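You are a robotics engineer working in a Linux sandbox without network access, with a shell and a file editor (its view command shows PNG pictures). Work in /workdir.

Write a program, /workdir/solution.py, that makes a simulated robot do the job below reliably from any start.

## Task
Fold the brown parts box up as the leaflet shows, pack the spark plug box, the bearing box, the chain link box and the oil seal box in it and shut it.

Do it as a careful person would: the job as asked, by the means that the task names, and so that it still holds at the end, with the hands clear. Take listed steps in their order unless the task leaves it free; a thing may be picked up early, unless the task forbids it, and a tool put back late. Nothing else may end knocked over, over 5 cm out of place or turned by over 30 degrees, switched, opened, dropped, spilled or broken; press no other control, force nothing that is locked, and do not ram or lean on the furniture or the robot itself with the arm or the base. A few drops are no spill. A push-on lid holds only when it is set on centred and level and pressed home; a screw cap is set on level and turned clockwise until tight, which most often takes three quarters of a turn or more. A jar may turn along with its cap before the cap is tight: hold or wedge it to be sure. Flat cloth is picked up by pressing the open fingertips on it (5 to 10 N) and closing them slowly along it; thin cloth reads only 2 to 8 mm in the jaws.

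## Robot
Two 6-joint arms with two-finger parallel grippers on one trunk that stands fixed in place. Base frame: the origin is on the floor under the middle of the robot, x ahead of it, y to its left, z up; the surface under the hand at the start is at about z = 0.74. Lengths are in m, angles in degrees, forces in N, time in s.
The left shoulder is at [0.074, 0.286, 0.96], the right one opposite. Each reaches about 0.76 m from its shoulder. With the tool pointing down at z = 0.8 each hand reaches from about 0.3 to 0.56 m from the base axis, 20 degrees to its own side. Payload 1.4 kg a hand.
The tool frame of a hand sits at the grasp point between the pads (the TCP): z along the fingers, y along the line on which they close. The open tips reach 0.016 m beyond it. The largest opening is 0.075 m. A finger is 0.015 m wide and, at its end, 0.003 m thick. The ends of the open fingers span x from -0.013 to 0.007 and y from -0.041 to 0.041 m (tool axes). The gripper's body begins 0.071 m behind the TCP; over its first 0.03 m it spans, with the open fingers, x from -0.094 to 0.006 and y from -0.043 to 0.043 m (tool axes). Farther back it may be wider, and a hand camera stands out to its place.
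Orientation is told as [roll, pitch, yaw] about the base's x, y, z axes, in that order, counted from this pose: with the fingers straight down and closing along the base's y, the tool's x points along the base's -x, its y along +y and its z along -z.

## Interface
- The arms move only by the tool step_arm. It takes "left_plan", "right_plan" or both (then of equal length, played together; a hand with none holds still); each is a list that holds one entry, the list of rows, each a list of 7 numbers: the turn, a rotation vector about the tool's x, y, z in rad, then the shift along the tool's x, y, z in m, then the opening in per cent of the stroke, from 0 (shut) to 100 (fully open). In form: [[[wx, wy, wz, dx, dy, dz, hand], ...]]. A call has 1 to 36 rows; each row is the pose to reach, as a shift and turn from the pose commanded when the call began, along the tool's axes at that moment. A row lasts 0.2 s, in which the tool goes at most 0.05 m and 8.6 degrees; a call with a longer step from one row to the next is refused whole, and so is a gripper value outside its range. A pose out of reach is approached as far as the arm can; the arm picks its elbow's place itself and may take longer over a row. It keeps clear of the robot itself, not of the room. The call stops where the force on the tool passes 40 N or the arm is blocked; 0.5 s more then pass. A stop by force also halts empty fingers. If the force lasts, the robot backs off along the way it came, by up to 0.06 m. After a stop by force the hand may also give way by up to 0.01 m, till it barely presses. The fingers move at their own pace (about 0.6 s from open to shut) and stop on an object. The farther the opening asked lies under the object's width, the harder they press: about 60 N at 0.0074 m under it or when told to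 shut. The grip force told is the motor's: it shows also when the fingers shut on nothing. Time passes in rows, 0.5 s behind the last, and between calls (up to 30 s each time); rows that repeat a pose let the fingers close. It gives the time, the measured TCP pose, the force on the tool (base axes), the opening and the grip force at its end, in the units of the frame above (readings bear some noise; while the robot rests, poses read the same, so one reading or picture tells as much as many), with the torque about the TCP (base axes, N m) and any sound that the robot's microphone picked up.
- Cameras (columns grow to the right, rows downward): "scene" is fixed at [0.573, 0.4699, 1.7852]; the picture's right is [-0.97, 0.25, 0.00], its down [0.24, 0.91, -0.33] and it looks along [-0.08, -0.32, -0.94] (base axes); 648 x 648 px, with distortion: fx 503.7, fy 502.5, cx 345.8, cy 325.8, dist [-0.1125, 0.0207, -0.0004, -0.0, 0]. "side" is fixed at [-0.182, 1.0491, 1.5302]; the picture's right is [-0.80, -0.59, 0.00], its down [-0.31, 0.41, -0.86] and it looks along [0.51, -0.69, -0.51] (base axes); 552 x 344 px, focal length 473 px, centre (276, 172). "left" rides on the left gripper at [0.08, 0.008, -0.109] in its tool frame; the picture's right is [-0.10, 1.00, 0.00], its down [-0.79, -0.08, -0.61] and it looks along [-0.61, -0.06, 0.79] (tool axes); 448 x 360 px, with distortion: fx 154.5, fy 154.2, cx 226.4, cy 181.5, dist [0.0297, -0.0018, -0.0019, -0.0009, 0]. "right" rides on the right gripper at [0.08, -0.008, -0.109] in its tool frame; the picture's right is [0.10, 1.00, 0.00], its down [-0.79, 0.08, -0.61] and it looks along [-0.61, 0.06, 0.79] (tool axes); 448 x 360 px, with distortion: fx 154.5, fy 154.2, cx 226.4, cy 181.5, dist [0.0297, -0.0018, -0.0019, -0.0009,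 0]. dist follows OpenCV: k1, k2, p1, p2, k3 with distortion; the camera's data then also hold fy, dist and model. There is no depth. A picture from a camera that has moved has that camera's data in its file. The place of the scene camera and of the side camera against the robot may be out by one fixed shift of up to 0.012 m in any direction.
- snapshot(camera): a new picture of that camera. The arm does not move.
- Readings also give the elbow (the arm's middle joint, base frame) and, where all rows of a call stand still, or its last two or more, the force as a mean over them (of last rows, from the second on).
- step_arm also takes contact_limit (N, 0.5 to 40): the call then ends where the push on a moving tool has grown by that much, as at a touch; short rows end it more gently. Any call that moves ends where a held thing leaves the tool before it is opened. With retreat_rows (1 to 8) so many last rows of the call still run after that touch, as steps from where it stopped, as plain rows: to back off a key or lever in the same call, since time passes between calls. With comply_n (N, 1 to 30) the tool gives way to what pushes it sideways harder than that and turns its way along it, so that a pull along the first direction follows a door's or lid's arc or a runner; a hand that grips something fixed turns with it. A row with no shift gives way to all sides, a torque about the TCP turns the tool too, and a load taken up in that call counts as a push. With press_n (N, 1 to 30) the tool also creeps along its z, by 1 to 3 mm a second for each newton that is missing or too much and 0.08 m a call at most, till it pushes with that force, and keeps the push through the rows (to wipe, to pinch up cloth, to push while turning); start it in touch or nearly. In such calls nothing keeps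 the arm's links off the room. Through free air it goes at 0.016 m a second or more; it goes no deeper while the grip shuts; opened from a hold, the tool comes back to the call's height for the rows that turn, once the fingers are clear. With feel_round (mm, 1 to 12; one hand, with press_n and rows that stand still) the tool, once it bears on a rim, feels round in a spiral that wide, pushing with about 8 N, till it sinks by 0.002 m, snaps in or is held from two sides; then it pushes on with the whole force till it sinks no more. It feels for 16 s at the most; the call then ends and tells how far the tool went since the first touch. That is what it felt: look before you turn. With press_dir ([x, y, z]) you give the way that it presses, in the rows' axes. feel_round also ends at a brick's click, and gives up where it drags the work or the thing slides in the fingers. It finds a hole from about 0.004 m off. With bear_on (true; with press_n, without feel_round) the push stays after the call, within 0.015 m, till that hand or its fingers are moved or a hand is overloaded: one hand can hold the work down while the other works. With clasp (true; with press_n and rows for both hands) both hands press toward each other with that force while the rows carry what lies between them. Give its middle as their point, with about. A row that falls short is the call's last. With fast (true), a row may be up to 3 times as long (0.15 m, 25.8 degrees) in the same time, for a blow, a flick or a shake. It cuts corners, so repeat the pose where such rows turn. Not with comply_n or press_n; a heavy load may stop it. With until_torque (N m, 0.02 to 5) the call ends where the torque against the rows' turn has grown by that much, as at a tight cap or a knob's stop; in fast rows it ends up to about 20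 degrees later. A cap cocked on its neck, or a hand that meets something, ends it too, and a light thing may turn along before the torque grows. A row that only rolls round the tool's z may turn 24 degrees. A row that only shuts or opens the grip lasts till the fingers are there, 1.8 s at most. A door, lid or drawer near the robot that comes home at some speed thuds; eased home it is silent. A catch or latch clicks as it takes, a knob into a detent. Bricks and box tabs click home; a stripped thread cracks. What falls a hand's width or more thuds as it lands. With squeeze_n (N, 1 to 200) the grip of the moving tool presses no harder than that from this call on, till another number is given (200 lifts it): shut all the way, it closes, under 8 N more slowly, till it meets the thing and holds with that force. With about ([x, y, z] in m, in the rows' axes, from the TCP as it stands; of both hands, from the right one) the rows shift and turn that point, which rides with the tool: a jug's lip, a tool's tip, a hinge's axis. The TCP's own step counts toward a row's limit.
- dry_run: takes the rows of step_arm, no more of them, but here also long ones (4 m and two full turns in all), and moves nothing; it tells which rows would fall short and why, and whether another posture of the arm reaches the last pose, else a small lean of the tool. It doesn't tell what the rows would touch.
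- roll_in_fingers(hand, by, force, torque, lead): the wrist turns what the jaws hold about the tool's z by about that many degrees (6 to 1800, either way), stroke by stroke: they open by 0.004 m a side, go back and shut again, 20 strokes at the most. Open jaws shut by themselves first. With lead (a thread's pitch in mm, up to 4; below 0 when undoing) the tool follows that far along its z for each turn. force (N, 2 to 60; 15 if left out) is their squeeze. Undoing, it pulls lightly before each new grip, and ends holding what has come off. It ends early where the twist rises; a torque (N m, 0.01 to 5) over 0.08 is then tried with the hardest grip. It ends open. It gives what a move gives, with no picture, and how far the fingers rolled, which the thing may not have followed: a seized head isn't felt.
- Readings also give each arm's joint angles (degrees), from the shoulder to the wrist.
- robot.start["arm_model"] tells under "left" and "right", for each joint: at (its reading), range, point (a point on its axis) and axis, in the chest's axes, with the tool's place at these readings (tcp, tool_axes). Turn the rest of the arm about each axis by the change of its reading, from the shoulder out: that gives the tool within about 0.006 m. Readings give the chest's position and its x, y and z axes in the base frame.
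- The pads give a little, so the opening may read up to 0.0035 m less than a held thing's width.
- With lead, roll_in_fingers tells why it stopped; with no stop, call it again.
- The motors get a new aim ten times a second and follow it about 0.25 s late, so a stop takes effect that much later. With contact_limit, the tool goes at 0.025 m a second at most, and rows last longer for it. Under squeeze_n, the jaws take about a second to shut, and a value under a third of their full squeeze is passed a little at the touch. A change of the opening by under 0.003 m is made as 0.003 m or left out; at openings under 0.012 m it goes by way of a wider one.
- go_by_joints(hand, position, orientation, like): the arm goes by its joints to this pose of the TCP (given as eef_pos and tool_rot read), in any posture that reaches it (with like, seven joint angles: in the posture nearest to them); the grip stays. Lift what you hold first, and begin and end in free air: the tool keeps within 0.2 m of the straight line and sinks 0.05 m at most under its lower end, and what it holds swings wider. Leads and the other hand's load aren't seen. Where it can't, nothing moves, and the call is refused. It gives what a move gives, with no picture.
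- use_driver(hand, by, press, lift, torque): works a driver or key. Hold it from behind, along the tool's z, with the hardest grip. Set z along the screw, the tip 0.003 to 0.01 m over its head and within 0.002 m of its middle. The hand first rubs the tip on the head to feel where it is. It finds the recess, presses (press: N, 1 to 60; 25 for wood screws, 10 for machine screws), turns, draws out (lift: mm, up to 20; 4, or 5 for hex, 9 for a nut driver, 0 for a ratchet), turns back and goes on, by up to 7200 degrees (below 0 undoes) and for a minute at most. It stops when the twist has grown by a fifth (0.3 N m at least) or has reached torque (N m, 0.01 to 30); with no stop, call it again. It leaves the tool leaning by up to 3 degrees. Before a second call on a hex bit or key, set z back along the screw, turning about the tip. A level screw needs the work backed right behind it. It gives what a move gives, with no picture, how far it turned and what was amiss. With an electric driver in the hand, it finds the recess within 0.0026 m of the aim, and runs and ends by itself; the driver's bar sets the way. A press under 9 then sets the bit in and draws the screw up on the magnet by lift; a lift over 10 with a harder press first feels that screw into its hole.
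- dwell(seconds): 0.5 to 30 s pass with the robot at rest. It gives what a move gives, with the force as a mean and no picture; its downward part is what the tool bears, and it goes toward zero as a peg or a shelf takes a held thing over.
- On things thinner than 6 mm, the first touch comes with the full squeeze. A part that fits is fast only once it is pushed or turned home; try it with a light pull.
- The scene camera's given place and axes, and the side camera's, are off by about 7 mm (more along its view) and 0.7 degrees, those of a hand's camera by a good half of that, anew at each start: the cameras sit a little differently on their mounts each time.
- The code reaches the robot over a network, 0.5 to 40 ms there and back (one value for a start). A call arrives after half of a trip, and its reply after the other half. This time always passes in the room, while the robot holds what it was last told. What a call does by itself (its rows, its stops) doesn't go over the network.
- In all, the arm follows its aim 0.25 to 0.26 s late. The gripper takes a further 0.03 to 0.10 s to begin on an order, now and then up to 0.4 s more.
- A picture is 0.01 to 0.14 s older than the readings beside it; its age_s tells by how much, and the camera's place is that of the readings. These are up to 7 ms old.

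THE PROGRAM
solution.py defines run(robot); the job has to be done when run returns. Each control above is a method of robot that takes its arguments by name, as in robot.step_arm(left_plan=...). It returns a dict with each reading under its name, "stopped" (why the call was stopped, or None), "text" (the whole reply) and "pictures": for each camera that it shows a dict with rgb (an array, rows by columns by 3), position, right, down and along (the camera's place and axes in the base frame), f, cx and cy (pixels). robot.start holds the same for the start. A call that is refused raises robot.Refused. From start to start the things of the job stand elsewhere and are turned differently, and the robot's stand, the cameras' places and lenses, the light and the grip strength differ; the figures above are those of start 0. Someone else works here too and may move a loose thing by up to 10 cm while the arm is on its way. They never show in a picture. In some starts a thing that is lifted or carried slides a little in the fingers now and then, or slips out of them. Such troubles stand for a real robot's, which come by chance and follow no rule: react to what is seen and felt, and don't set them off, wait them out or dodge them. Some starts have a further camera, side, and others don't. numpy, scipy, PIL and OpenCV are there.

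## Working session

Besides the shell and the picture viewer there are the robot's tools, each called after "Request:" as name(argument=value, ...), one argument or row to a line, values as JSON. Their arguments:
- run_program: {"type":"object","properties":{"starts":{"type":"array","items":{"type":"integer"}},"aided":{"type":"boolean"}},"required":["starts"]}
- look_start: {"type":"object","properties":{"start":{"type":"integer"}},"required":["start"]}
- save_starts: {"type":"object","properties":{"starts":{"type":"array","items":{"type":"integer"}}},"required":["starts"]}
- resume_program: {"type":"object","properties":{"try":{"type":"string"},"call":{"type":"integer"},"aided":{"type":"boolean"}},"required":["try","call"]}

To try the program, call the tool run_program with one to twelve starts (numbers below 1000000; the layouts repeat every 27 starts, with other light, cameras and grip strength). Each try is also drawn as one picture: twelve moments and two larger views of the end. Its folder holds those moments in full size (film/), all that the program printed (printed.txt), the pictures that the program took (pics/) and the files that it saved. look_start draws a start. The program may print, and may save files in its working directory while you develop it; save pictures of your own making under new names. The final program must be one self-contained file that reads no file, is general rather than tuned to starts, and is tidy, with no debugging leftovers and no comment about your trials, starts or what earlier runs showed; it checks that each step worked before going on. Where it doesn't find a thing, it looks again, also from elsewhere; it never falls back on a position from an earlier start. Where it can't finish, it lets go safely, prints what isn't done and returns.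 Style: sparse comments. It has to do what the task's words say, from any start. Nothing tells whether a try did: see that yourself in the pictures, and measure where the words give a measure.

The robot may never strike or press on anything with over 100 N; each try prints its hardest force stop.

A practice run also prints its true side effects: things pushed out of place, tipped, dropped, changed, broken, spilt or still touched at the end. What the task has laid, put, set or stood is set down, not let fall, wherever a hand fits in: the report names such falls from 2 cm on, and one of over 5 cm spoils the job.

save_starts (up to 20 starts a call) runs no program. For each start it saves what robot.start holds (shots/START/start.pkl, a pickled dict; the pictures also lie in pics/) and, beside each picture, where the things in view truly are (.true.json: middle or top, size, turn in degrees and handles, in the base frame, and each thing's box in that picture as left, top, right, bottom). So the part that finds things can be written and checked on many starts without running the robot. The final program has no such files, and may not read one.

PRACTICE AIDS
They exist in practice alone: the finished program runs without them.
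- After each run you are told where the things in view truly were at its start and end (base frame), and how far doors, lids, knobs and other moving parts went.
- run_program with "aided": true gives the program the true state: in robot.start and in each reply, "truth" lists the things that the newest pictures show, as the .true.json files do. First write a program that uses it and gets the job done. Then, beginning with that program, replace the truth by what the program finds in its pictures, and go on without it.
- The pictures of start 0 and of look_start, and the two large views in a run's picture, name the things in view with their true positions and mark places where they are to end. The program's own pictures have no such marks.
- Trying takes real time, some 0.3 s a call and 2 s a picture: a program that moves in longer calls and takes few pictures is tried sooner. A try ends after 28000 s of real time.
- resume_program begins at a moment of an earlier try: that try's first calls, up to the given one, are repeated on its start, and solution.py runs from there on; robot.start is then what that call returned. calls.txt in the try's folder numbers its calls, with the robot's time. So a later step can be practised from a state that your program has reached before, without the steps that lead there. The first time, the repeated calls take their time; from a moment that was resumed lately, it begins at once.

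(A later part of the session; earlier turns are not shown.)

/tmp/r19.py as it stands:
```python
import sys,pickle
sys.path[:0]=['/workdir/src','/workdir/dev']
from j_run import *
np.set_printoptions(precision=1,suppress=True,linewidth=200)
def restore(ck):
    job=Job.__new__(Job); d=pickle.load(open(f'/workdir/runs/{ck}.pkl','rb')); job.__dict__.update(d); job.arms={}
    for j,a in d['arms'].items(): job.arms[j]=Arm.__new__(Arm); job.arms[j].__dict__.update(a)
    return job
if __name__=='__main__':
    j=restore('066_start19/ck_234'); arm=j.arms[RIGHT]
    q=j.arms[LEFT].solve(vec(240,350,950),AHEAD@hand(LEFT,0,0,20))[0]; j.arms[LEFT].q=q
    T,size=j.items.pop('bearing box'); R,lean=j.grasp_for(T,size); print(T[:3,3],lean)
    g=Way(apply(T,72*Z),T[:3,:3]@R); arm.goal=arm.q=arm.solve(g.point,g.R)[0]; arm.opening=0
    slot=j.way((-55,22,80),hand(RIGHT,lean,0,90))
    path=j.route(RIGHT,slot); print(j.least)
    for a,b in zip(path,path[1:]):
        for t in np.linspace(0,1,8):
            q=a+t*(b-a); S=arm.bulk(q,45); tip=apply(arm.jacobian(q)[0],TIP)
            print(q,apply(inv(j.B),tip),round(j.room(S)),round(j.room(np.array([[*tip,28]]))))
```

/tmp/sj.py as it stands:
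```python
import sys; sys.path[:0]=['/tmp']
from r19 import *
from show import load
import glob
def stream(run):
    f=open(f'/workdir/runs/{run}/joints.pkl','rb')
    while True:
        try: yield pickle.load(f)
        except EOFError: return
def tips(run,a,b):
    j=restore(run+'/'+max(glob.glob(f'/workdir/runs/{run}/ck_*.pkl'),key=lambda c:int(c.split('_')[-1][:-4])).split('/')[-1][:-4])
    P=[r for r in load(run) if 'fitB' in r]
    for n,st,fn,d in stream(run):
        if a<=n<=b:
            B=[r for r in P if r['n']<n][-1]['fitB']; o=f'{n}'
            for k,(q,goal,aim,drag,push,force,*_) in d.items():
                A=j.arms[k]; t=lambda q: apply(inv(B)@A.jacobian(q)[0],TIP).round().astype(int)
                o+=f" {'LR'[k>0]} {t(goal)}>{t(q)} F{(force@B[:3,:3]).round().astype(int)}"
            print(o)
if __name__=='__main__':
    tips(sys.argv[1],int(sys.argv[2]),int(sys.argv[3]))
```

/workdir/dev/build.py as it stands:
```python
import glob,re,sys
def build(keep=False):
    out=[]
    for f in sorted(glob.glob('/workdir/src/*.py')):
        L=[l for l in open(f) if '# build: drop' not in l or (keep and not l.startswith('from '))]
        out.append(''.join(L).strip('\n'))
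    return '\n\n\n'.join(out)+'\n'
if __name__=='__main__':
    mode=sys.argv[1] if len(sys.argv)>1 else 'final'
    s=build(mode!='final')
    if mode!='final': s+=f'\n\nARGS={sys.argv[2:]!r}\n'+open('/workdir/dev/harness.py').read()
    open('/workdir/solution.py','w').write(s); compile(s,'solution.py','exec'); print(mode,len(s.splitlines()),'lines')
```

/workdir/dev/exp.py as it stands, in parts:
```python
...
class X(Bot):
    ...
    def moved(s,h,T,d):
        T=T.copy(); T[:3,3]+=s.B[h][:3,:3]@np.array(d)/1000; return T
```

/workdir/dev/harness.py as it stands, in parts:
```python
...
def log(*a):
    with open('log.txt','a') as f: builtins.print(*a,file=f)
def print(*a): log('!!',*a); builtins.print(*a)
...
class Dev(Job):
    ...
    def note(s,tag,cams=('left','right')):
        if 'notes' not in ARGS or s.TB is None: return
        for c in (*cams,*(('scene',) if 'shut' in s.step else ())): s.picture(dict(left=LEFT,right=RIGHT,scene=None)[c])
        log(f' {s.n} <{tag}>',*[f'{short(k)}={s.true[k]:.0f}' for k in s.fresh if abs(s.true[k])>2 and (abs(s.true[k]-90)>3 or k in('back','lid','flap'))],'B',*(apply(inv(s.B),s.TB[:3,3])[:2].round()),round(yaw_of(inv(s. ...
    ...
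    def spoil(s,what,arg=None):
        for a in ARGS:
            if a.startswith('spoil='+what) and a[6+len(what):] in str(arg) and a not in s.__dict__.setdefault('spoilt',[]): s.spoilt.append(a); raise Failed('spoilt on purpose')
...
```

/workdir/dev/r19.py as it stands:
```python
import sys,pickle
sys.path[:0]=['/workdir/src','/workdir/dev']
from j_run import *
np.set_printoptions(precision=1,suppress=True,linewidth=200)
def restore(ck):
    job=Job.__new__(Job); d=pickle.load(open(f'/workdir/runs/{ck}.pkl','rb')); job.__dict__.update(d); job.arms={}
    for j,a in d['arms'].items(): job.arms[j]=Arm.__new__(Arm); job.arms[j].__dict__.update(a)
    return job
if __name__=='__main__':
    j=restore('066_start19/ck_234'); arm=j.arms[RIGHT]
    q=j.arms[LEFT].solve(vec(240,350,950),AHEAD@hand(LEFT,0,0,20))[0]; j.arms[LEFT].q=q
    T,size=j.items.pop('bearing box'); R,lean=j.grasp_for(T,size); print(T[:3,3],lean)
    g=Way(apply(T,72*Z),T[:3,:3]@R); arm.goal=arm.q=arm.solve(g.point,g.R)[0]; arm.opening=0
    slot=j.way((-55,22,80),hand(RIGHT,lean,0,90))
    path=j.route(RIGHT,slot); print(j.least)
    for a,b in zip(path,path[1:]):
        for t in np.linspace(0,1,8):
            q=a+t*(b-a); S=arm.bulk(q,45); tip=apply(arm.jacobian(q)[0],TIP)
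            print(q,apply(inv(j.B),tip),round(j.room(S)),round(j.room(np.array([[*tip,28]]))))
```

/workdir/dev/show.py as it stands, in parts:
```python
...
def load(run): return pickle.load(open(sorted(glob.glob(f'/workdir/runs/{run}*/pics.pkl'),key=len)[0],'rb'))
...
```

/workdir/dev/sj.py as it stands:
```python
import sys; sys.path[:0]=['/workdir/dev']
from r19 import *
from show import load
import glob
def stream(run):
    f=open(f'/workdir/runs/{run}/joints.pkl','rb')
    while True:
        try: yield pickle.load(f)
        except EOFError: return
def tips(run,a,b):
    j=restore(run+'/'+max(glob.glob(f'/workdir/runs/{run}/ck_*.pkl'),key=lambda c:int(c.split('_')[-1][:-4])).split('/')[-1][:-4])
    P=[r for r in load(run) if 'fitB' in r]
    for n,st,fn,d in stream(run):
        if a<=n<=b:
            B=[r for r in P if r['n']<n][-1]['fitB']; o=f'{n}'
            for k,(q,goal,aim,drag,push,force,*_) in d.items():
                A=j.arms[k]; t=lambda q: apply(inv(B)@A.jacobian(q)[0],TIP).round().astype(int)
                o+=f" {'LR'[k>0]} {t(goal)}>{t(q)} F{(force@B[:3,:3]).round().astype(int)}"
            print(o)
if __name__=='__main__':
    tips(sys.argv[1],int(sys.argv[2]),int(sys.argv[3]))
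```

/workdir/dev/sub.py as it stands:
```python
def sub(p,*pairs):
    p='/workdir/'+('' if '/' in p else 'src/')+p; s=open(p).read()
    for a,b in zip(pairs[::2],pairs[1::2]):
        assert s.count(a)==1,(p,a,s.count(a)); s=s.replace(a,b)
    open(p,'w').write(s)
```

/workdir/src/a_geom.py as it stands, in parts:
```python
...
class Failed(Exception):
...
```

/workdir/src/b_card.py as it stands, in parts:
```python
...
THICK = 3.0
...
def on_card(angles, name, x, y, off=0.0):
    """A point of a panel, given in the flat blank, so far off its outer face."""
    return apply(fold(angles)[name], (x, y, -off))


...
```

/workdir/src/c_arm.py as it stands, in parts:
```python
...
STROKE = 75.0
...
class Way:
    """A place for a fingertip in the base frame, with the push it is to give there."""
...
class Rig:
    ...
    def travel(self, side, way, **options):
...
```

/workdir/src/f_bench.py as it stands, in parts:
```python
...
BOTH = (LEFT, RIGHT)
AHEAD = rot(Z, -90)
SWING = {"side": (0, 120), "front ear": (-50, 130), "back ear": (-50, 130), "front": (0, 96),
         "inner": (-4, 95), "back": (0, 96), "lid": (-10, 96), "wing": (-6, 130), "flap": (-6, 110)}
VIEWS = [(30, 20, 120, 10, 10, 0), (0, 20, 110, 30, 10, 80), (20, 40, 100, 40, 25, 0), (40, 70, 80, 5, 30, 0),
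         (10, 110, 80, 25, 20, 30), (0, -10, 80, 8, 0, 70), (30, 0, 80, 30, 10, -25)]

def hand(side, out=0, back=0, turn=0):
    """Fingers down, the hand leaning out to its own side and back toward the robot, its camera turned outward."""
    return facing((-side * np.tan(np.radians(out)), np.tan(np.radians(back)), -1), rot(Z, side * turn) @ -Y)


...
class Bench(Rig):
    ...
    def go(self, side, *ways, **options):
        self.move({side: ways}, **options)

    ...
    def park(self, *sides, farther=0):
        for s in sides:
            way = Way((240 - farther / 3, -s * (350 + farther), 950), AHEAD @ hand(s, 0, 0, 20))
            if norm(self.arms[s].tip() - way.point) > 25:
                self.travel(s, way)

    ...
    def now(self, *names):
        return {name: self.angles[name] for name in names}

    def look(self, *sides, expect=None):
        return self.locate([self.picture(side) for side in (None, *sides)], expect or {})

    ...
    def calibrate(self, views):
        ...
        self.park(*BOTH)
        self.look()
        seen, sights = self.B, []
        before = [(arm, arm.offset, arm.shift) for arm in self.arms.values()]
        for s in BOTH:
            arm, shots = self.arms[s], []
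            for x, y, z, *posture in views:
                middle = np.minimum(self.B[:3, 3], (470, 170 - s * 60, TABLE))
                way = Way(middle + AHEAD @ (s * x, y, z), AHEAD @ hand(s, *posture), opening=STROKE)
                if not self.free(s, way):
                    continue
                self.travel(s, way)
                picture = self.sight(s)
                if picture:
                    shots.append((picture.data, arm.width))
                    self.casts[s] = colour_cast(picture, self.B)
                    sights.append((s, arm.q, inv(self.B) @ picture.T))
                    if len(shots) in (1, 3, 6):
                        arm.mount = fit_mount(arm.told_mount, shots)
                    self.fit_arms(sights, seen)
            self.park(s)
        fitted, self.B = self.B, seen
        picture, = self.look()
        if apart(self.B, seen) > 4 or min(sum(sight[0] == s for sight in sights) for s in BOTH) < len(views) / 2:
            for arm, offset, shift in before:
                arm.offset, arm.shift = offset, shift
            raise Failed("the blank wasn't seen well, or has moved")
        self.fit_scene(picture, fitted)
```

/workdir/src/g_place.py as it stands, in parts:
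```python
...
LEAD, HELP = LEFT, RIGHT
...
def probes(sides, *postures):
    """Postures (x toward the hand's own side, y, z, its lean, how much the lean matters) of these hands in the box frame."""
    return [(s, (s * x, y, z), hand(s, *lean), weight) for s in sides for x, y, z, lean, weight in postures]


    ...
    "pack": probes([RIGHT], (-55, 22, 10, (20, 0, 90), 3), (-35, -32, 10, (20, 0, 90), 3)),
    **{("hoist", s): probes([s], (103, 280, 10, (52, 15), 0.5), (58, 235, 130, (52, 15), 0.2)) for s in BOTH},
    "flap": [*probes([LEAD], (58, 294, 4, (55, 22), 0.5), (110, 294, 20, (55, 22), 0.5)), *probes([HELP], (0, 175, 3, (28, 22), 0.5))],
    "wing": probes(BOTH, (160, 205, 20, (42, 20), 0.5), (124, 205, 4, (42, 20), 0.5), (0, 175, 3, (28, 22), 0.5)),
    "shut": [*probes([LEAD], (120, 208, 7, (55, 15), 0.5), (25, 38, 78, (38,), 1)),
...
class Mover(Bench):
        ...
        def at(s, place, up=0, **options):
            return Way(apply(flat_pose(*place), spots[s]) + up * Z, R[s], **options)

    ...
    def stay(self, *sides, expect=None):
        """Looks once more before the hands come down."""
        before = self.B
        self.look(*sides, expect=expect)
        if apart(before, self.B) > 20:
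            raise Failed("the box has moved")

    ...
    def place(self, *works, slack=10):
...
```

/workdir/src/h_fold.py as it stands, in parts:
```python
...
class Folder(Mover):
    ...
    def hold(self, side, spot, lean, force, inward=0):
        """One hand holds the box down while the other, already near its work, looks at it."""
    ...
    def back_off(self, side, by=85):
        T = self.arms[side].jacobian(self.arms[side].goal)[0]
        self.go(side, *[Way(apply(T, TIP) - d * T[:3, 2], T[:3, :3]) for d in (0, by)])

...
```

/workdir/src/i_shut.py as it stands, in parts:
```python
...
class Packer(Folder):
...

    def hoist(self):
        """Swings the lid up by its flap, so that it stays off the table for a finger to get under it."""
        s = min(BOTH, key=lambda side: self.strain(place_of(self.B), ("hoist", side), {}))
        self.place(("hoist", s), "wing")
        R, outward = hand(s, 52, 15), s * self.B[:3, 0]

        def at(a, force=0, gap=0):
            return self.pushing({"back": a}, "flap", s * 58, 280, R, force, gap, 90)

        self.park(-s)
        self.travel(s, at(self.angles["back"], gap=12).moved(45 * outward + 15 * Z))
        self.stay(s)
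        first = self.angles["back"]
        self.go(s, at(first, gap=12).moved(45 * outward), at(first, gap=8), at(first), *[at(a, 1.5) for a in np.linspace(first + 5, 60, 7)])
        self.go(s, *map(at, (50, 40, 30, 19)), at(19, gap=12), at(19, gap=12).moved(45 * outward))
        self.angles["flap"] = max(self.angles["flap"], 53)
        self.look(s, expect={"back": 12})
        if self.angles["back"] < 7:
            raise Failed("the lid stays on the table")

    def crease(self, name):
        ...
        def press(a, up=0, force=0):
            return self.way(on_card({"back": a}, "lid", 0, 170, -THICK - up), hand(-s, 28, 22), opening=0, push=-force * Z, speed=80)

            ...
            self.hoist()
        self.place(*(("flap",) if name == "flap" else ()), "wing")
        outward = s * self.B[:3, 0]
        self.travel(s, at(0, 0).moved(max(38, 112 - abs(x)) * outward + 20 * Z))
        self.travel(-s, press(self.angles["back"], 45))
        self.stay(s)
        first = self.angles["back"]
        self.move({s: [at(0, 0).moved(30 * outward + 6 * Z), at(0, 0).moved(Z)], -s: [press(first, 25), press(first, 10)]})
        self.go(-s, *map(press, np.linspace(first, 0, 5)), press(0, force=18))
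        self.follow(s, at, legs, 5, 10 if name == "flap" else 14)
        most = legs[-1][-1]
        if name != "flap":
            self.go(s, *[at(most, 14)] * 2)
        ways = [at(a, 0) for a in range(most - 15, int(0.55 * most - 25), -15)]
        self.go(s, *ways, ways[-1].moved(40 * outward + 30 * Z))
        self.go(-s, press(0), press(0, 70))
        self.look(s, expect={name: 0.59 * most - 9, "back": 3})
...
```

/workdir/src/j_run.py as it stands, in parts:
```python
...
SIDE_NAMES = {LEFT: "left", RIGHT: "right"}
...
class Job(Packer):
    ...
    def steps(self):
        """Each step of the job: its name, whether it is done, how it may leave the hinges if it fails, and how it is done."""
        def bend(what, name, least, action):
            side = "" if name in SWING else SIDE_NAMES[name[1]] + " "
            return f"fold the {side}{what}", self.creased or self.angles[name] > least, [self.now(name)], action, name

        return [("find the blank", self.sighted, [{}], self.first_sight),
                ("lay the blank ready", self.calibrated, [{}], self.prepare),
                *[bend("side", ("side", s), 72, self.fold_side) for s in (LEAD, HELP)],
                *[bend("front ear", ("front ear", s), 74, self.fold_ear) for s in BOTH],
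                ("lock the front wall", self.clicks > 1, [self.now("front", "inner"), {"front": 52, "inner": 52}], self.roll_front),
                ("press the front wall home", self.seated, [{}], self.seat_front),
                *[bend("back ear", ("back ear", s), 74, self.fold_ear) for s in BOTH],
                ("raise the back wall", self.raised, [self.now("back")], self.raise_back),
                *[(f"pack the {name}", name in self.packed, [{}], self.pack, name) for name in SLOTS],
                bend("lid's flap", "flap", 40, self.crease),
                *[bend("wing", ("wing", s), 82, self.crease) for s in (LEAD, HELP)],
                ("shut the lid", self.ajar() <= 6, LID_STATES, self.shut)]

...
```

View /tmp/m.png

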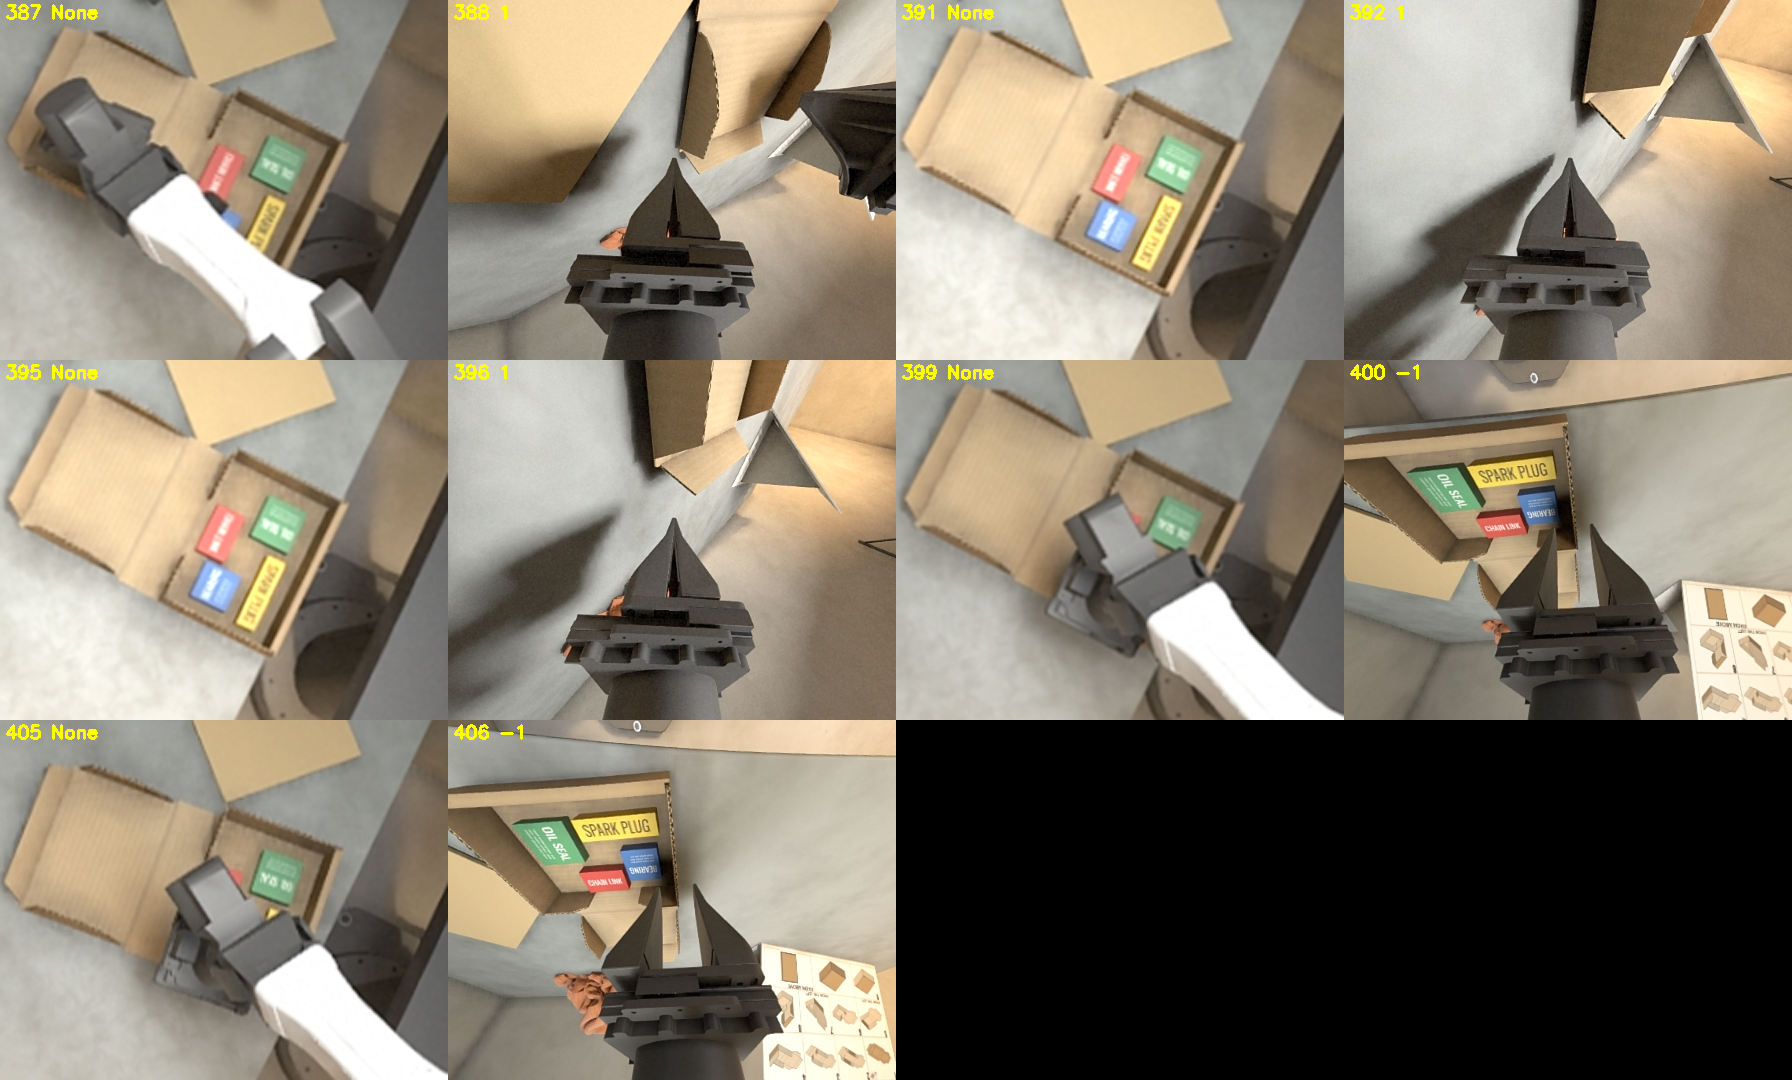

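```bash
cd /workdir && PYTHONPATH=dev python - <<'E'
from sub import sub
sub('i_shut.py','''        self.go(s, *map(at, (50, 40, 30, 19))''','''        self.note("hoisted")  # build: drop
        self.go(s, *map(at, (50, 40, 30, 19))''','''        self.angles["flap"] = max(self.angles["flap"], 53)
        self.look(s, expect={"back": 12})
''','''        self.look(s, expect={"back": 12, **self.now("flap")})
        self.spoil("hoist")  # build: drop
''')
E
python dev/build.py dev notes once spoil=hoist ck=086_start58/ck_388
```

```text
dev 1985 lines
```

Request:
resume_program(
  try="086_start58",
  call=388,
  aided=true,
)

```text
start 58: the program ran to its end; ended at 648 s after 15 calls; force stops 0; side effects: none; picture: runs/087_start58/film.png
truly, at the start (base frame, m): brown parts box middle [0.429, 0.095, 0.741], turned -72.0 degrees; spark plug box middle [0.447, -0.147, 0.76], turned -132.0 degrees; brown parts box inside top [0.431, 0.096, 0.743], turned -72.0 degrees; bearing box middle [0.389, -0.21, 0.758], turned -132.0 degrees; chain link box middle [0.532, -0.225, 0.758], turned -132.0 degrees; oil seal box middle [0.475, -0.288, 0.757], turned -132.0 degrees; order board middle [0.459, -0.219, 0.744], turned -132.0 degrees; brown parts box inner wall middle [0.282, 0.048, 0.741], turned to -0.0 degrees (shut 90.0, open 0.0); brown parts box wall top middle [0.309, 0.057, 0.741], turned to -0.0 degrees (shut 90.0, open 0.0); brown parts box front wall middle [0.336, 0.066, 0.741], turned to -0.0 degrees (shut 90.0, open 0.0); brown parts box right front ear middle [0.373, -0.051, 0.741], turned to -0.0 degrees (shut 90.0, open 0.0); brown parts box left front ear middle [0.299, 0.182, 0.741], turned to -0.0 degrees (shut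 90.0, open 0.0); brown parts box right side middle [0.466, -0.021, 0.741], turned to 0.0 degrees (shut 90.0, open 0.0); brown parts box left side middle [0.392, 0.212, 0.741], turned to 0.0 degrees (shut 90.0, open 0.0); brown parts box back wall middle [0.522, 0.125, 0.741], turned to -0.0 degrees (shut 90.0, open 0.0); brown parts box right back ear middle [0.558, 0.008, 0.741], turned to 0.0 degrees (shut 90.0, open 0.0)
truly, at the end (base frame, m): brown parts box middle [0.319, 0.02, 0.745], turned -90.0 degrees; spark plug box middle [0.288, 0.057, 0.756], turned 1.0 degrees; brown parts box inside top [0.321, 0.02, 0.747], turned -90.0 degrees; bearing box middle [0.338, 0.073, 0.754], turned -89.0 degrees; chain link box middle [0.36, 0.015, 0.756], turned 0.0 degrees; oil seal box middle [0.304, -0.026, 0.757], turned 1.0 degrees; brown parts box right lid wing middle [0.512, -0.068, 0.77], turned to 95.2 degrees (shut 90.0, open 0.0); brown parts box lid flap middle [0.587, 0.022, 0.766], turned to 55.6 degrees (shut 90.0, open 0.0); brown parts box lid middle [0.508, 0.021, 0.748], turned to -2.0 degrees (shut 90.0, open 0.0); order board middle [0.46, -0.219, 0.744], turned -132.0 degrees; brown parts box right back ear middle [0.388, -0.046, 0.773], turned to 88.7 degrees (shut 90.0, open 0.0); brown parts box back wall middle [0.416, 0.021, 0.746], turned to 2.3 degrees (shut 90.0, open 0.0); brown parts box left lid wing middle [0.511, 0.112, 0.763], turned to 94.5 degrees (shut 90.0, open 0.0); orange t-shirt middle [0.867, -0.098, 0.784], its own corners (two of the hem, then the upper outer ends) [[0.773, -0.106, 0.743], [0.877, -0.079, 0.742], [0.786, -0.227, 0.752], [0.798, -0.038, 0.741]], the middle of its top edge [0.977, -0.13, 0.745], 12%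 lying open; brown parts box right side middle [0.32, -0.075, 0.775], turned to 90.1 degrees (shut 90.0, open 0.0); brown parts box left back ear middle [0.387, 0.089, 0.768], turned to 90.9 degrees (shut 90.0, open 0.0)
truly, parts that move: brown parts box inner wall turns from 90 (shut) to 0 (open) degrees: -0 at the start, -0 to 109.6 on the way, 95.1 at the end; brown parts box wall top turns from 90 (shut) to 0 (open) degrees: -0 at the start, -0 to 98.1 on the way, 84.1 at the end; brown parts box front wall turns from 90 (shut) to 0 (open) degrees: -0 at the start, -0 to 90.6 on the way, 89.5 at the end; brown parts box right front ear turns from 90 (shut) to 0 (open) degrees: -0 at the start, -75.6 to 151.5 on the way, 89.6 at the end; brown parts box left front ear turns from 90 (shut) to 0 (open) degrees: -0 at the start, -78.9 to 158.2 on the way, 89.6 at the end; brown parts box right side turns from 90 (shut) to 0 (open) degrees: 0 at the start, 0 to 160.2 on the way, 90.1 at the end; brown parts box left side turns from 90 (shut) to 0 (open) degrees: 0 at the start, 0 to 161.5 on the way, 90.7 at the end; brown parts box back wall turns from 90 (shut) to 0 (open) degrees: -0 at the start, -21.3 to 89.3 on the way, 2.3 at the end
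shut the lid: spoilt on purpose
```

```bash
cd /workdir && cat runs/087*/log.txt | cut -c1-200; python dev/show.py 087 393 397 lsr 3
```

```text
388 t=632 cpu=0 SHUT THE LID
 392 stay box(332,17,-90) err(0,6,-0.7) back=3/0 flap=52/56 Lbe=90/91 Lw=96/95 Rbe=88/89 Rw=101/95 m 79 2 [0 0 0]
 396 <hoisted> flap=56 Lw=94 Rw=95 top=84 back=2 B -3.0 -13.0 -0.3
 399 hoist box(325,20,-90) err(-0,6,0.2) back=8/2 lid=-3/-2 flap=51/56 Lbe=90/91 Lw=96/94 Rbe=88/89 Rw=101/95 m 84 7 [ 1 -2  0]
!! shut the lid: spoilt on purpose
 403 <failed> flap=56 Lw=94 Rw=95 back=2 B 0.0 -6.0 -0.2 r[108. 294.  75.]F[ 1. -8.  2.]
3
```

View /tmp/m.png

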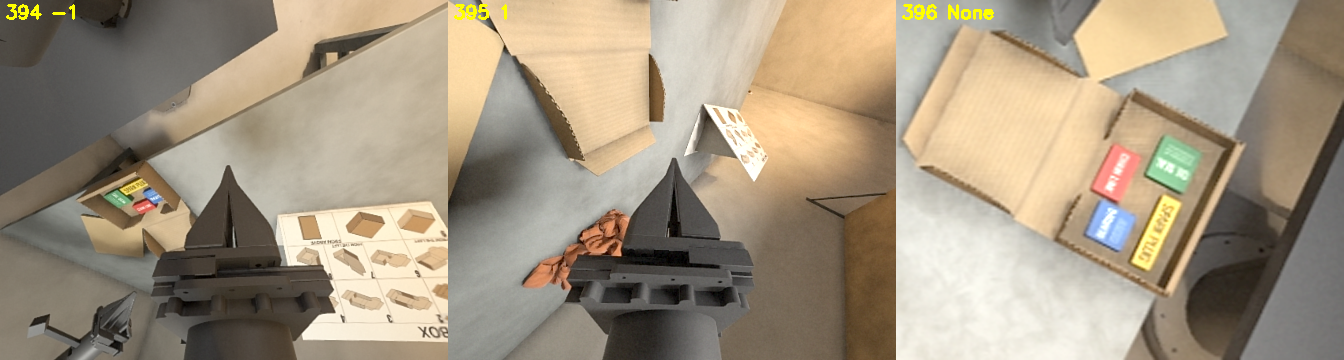

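```bash
cd /workdir && PYTHONPATH=dev python - <<'E'
from sub import sub
sub('i_shut.py','''        self.park(-s)
        self.travel(s, at(self.angles["back"], gap=12).moved(45 * outward + 15 * Z))
        self.stay(s)
''','''        self.travel(s, at(self.angles["back"], gap=12).moved(45 * outward + 15 * Z))
        self.hold(-s, (-s * 60, 32), (22, 18, 45), 14)
''','''"flap", s * 58, 280, R, force, gap, 90)''','''"flap", s * 55, 280, R, force, gap, 90)''',
'''*[at(a, 1.5) for a in np.linspace(first + 5, 60, 7)])''','''*[at(a, 2) for a in (*np.linspace(first + 5, 60, 7), 60, 60)])''',
'''        self.go(s, *map(at, (50, 40, 30, 19)), at(19, gap=12), at(19, gap=12).moved(45 * outward))
        self.look(s, expect={"back": 12, **self.now("flap")})''','''        self.go(s, *map(at, (50, 40, 30, 19)), at(19, gap=12), at(19, gap=12).moved(45 * outward))
        self.back_off(-s)
        self.look(s, expect={"back": 18, **self.now("flap")})''',
'''        if self.angles["back"] < 7:
            raise Failed("the lid stays''','''        if self.lid_lies_flat():
            raise Failed("the lid stays''','''        if self.angles["back"] < 7:
            self.hoist()
        self.place(*''','''        if self.lid_lies_flat():
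            self.hoist()
        self.place(*''','''        if self.angles["back"] < 7:
            self.hoist()
        self.place("shut"''','''        if self.lid_lies_flat():
            self.hoist()
        self.place("shut"''','''    def hoist(self):''','''    def lid_lies_flat(self):
        return on_card(self.angles, "lid", 0, 205)[2] < 17

    def hoist(self):''','"lid", 0, 170, -THICK - up)','"lid", 0, 195, -THICK - up)','press(0, force=18)','press(0, force=15)')
sub('g_place.py','''    **{("hoist", s): probes([s], (103, 280, 10, (52, 15), 0.5), (58, 235, 130, (52, 15), 0.2)) for s in BOTH},''',
'''    **{("hoist", s): [*probes([s], (100, 298, 15, (52, 15), 0.5), (55, 245, 130, (52, 15), 0.2)),
                      *probes([-s], (-s * 60, 32, 3, (22, 18, 45), 0.5))] for s in BOTH},''','''*probes([HELP], (0, 175, 3''','''*probes([HELP], (0, 198, 3''','''0.5), (0, 175, 3''','''0.5), (0, 198, 3''')
sub('j_run.py','''        def bend(what, name, least, action):
            side = "" if name in SWING else SIDE_NAMES[name[1]] + " "
            return f"fold the {side}{what}", self.creased or self.angles[name] > least, [self.now(name)], action, name
''','''        def bend(what, name, least, action, *also):
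            side = "" if name in SWING else SIDE_NAMES[name[1]] + " "
            return f"fold the {side}{what}", self.creased or self.angles[name] > least, [self.now(*also, name)], action, name
''','''40, self.crease)''','''40, self.crease, "back")''','''82, self.crease)''','''82, self.crease, "back")''')
sub('f_bench.py','''(0, -10, 80, 8, 0, 70), (30, 0, 80, 30, 10, -25)]''','''(0, -10, 80, 8, 0, 70), (30, 0, 80, 30, 10, -25), (40, 215, 70, 45, 22, 0)]''',
'''                way = Way(middle + AHEAD @ (s * x, y, z), AHEAD @ hand(s, *posture), opening=STROKE)''',
'''                way = Way(np.minimum(middle + AHEAD @ (s * x, y, z), (635, 999, 999)), AHEAD @ hand(s, *posture), opening=STROKE)''',
'''< len(views) / 2:''','''< (len(views) + 1) // 2:''')
E
python dev/build.py dev notes once ck=086_start58/ck_326
```

```text
dev 1989 lines
```

Request:
resume_program(
  try="086_start58",
  call=326,
  aided=true,
)

```text
start 58: the program ran to its end; ended at 683 s after 99 calls; force stops 0; side effects: none; picture: runs/088_start58/film.png
truly, at the start (base frame, m): brown parts box middle [0.429, 0.095, 0.741], turned -72.0 degrees; spark plug box middle [0.447, -0.147, 0.76], turned -132.0 degrees; brown parts box inside top [0.431, 0.096, 0.743], turned -72.0 degrees; bearing box middle [0.389, -0.21, 0.758], turned -132.0 degrees; chain link box middle [0.532, -0.225, 0.758], turned -132.0 degrees; oil seal box middle [0.475, -0.288, 0.757], turned -132.0 degrees; order board middle [0.459, -0.219, 0.744], turned -132.0 degrees; brown parts box inner wall middle [0.282, 0.048, 0.741], turned to -0.0 degrees (shut 90.0, open 0.0); brown parts box wall top middle [0.309, 0.057, 0.741], turned to -0.0 degrees (shut 90.0, open 0.0); brown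 parts box front wall middle [0.336, 0.066, 0.741], turned to -0.0 degrees (shut 90.0, open 0.0); brown parts box right front ear middle [0.373, -0.051, 0.741], turned to -0.0 degrees (shut 90.0, open 0.0); brown parts box left front ear middle [0.299, 0.182, 0.741], turned to -0.0 degrees (shut 90.0, open 0.0); brown parts box right side middle [0.466, -0.021, 0.741], turned to 0.0 degrees (shut 90.0, open 0.0); brown parts box left side middle [0.392, 0.212, 0.741], turned to 0.0 degrees (shut 90.0, open 0.0); brown parts box back wall middle [0.522, 0.125, 0.741], turned to -0.0 degrees (shut 90.0, open 0.0); brown parts box right back ear middle [0.558, 0.008, 0.741], turned to 0.0 degrees (shut 90.0, open 0.0)
truly, at the end (base frame, m): brown parts box middle [0.321, 0.008, 0.741], turned -75.0 degrees; spark plug box middle [0.28, 0.034, 0.754], turned 15.0 degrees; brown parts box inside top [0.323, 0.008, 0.743], turned -75.0 degrees; bearing box middle [0.324, 0.063, 0.752], turned -74.0 degrees; chain link box middle [0.361, 0.012, 0.752], turned 15.0 degrees; oil seal box middle [0.316, -0.042, 0.751], turned 15.0 degrees; brown parts box right side middle [0.346, -0.085, 0.767], turned to 90.1 degrees (shut 90.0, open 0.0); brown parts box right back ear middle [0.405, -0.04, 0.767], turned to 88.8 degrees (shut 90.0, open 0.0); brown parts box right front ear middle [0.273, -0.075, 0.767], turned to 89.6 degrees (shut 90.0, open 0.0); brown parts box left lid wing middle [0.483, 0.145, 0.761], turned to 94.6 degrees (shut 90.0, open 0.0); brown parts box wall top middle [0.255, -0.01, 0.793], turned to 84.1 degrees (shut 90.0, open 0.0); brown parts box lid flap middle [0.58, 0.078, 0.759], turned to 54.9 degrees (shut 90.0, open 0.0); brown parts box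 inner wall middle [0.259, -0.009, 0.768], turned to 95.1 degrees (shut 90.0, open 0.0); brown parts box front wall middle [0.252, -0.011, 0.767], turned to 89.5 degrees (shut 90.0, open 0.0); brown parts box back wall middle [0.415, 0.033, 0.742], turned to 0.0 degrees (shut 90.0, open 0.0); brown parts box lid middle [0.504, 0.057, 0.742], turned to -0.0 degrees (shut 90.0, open 0.0)
truly, parts that move: brown parts box inner wall turns from 90 (shut) to 0 (open) degrees: -0 at the start, -0 to 109.6 on the way, 95.1 at the end; brown parts box wall top turns from 90 (shut) to 0 (open) degrees: -0 at the start, -0 to 98.1 on the way, 84.1 at the end; brown parts box front wall turns from 90 (shut) to 0 (open) degrees: -0 at the start, -0 to 90.6 on the way, 89.5 at the end; brown parts box right front ear turns from 90 (shut) to 0 (open) degrees: -0 at the start, -75.6 to 151.5 on the way, 89.6 at the end; brown parts box left front ear turns from 90 (shut) to 0 (open) degrees: -0 at the start, -78.9 to 158.2 on the way, 89.6 at the end; brown parts box right side turns from 90 (shut) to 0 (open) degrees: 0 at the start, 0 to 160.2 on the way, 90.1 at the end; brown parts box left side turns from 90 (shut) to 0 (open) degrees: 0 at the start, 0 to 161.5 on the way, 90.2 at the end; brown parts box back wall turns from 90 (shut) to 0 (open) degrees: -0 at the start, -4 to 89.3 on the way, 0 at the end
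shut the lid: the lid stays on the table
```

```bash
cd /workdir && cat > dev/lg <<'E'
#!/bin/bash
# lg RUN 'FROM REGEX' [width]
for d in /workdir/runs/$1*; do echo == $(basename $d); sed -n "/${2:-.}/,\$p" $d/log.txt | sed 's/ Lbe=[0-9/]*//; s/ Rbe=[0-9/]*//; s/(the readings.*one//' | cut -c1-${3:-140}; done
E
chmod +x dev/lg; dev/lg 088
```

```text
== 088_start58
326 t=533 cpu=0 FOLD THE LID'S FLAP
   place [328.  12. -90.] 1.8s
 330 stay box(369,30,-84) err(1,6,-0.6) back=37/36 m 50 25 [0 1 0]
 336 shift box(333,15,-89) err(-1,6,-0.4) back=37/36 m 32 24 [-3  4  0]
 340 stay box(332,14,-89) err(1,5,-0.1) back=37/36 m 63 7 [1 0 0]
 350 crease box(333,16,-90) err(1,6,0.2) back=7/10 flap=45/44 m 62 0 [-1  1 -3]
350 t=574 cpu=9 FOLD THE LEFT WING
 354 stay box(333,16,-90) err(1,6,0.1) back=8/10 flap=44/44 m 63 11 [-1  1 -2]
 365 crease box(333,15,-90) err(1,6,-0.1) back=5/9 flap=44/44 Lw=97/95 m 68 4 [-1  0 -2]
365 t=594 cpu=13 FOLD THE RIGHT WING
   place [328.   8. -74.] 1.2s
 369 stay box(333,17,-90) err(-1,6,-0.4) back=6/9 lid=3 flap=43 Lw=96/95 m 47 35 [ 2 -1 -1]
 375 shift box(326,7,-75) err(2,6,-0.1) back=7/9 flap=42 Lw=95/95 m 63 37 [-2  2  1]
 379 stay box(326,7,-75) err(3,5,0.0) back=7/9 flap=42/44 Lw=95/95 m 77 5 [1 1 0]
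 383 hold box(325,7,-75) err(2,5,-0.1) back=6/9 flap=42/44 Lw=95/95 m 75 6 [0 1 0]
 386 <hoisted> lid=6 back=54 inner=95 top=84 Lw=95 flap=56 B -2.0 -5.0 0.1 r[62. 30.  2.]F[ 2. -4. 18.]
 390 hoist box(326,7,-74) err(2,5,0.6) back=14/10 flap=45/55 Lw=95/95 m 81 1 [ 2 -1  3]
 394 stay box(326,7,-75) err(2,5,0.4) back=12/10 flap=45/55 Lw=95/95 m 47 22 [ 2 -1  2]
 405 crease box(327,7,-75) err(1,6,-0.1) lid=-3/-0 flap=45/55 Lw=96/95 Rw=94/93 m 53 36 [ 0 -1  1]
405 t=659 cpu=26 SHUT THE LID
 409 stay box(327,7,-75) err(2,6,-0.2) flap=44/55 Lw=95/95 Rw=95 m 71 14 [ 1  3 -1]
 413 hold box(327,7,-75) err(3,5,-0.2) flap=44/55 Lw=95/95 Rw=96 m 67 14 [ 1  2 -1]
   # 414 ['the left forearm leant on something, up to 7 N'] [array([7., 0., 0.]), array([-4., -5., 16.])]
 417 <hoisted> inner=95 top=84 B -2.0 -5.0 0.2 r[62. 29.  2.]F[ 3. -6. 16.]
 421 hoist box(327,8,-75) err(2,6,0.3) back=8/0 flap=48/55 Lw=94/95 Rw=96 m 86 -21 [ 0 -1  0]
!! shut the lid: the lid stays on the table
 425 <failed> inner=95 top=84 Lw=95 flap=55 B -2.0 -6.0 -0.3 l[-98. 290.  59.]F[ 0.  5. -3.] r[90. 11. 79.]F[-1.  4. -1.]
```

```bash
cd /workdir && python dev/sj.py 086_start58 342 346; echo; python dev/sj.py 088_start58 342 346; echo;  python dev/sj.py 086_start73 350 354; echo; python dev/sj.py 083_start12 346 350; echo; python dev/sj.py 086_start79 326 330; grep -ho 'lid flap turns[^;]*' runs/*/*.txt | sort | uniq -c | head -3; python - <<'E'
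import json,glob
for f in glob.glob('/workdir/shots/1/pics/*scene*.true.json'):
    for t in (lambda d: d if isinstance(d,list) else list(d.values())[0])(json.load(open(f))):
        if 'flap' in t['name']: print(t)
E
```

```text
342 R [  0 170   3]>[  1 165   2] F[ 6 -3 25]
343 L [-58 288  27]>[-61 292  22] F[-1  7 -7]
344 L [-58 265  40]>[-63 266  32] F[-3 11 -4]
345 L [-58 256  41]>[-62 257  32] F[-2 15 -4]
346 L [-58 250  41]>[-60 254  32] F[-1  1 -1]

342 R [  0 195   3]>[  1 192   3] F[ 6 -3 21]
343 L [-58 288  27]>[-61 291  19] F[ 0  9 -9]
344 L [-58 265  40]>[-64 266  30] F[-3 12 -5]
345 L [-58 256  41]>[-61 257  31] F[-2 14 -3]
346 L [-58 250  41]>[-61 255  31] F[-2 16 -4]

350 R [  0 170   3]>[  0 165   2] F[10 -8 26]
351 L [-58 288  27]>[-62 289  21] F[-2  7 -7]
352 L [-58 265  40]>[-60 264  33] F[ 0 13 -5]
353 L [-58 256  41]>[-59 259  33] F[ 2 16 -5]
354 L [-58 250  41]>[-58 255  34] F[ 1 15 -2]

346 R [  0 170   3]>[  1 165   2] F[ 8 -7 26]
347 L [-58 288  27]>[-64 296  17] F[-4 -2 -8]
348 L [-58 265  40]>[-70 286  23] F[ -4  12 -12]
349 L [-58 256  41]>[-73 275  21] F[ -3  18 -10]
350 L [-58 250  41]>[-74 264  17] F[-2 19 -9]

326 R [  0 170   3]>[ -1 165   2] F[ 8 -3 26]
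327 L [-58 288  27]>[-64 296  22] F[-3  0 -6]
328 L [-58 265  40]>[-66 274  35] F[-8 13  0]
329 L [-58 256  41]>[-64 259  33] F[-4 14 -1]
330 L [-58 250  41]>[-63 255  31] F[-2 15 -1]Traceback (most recent call last):
  File "<stdin>", line 3, in <module>
TypeError: 'float' object is not iterable
```

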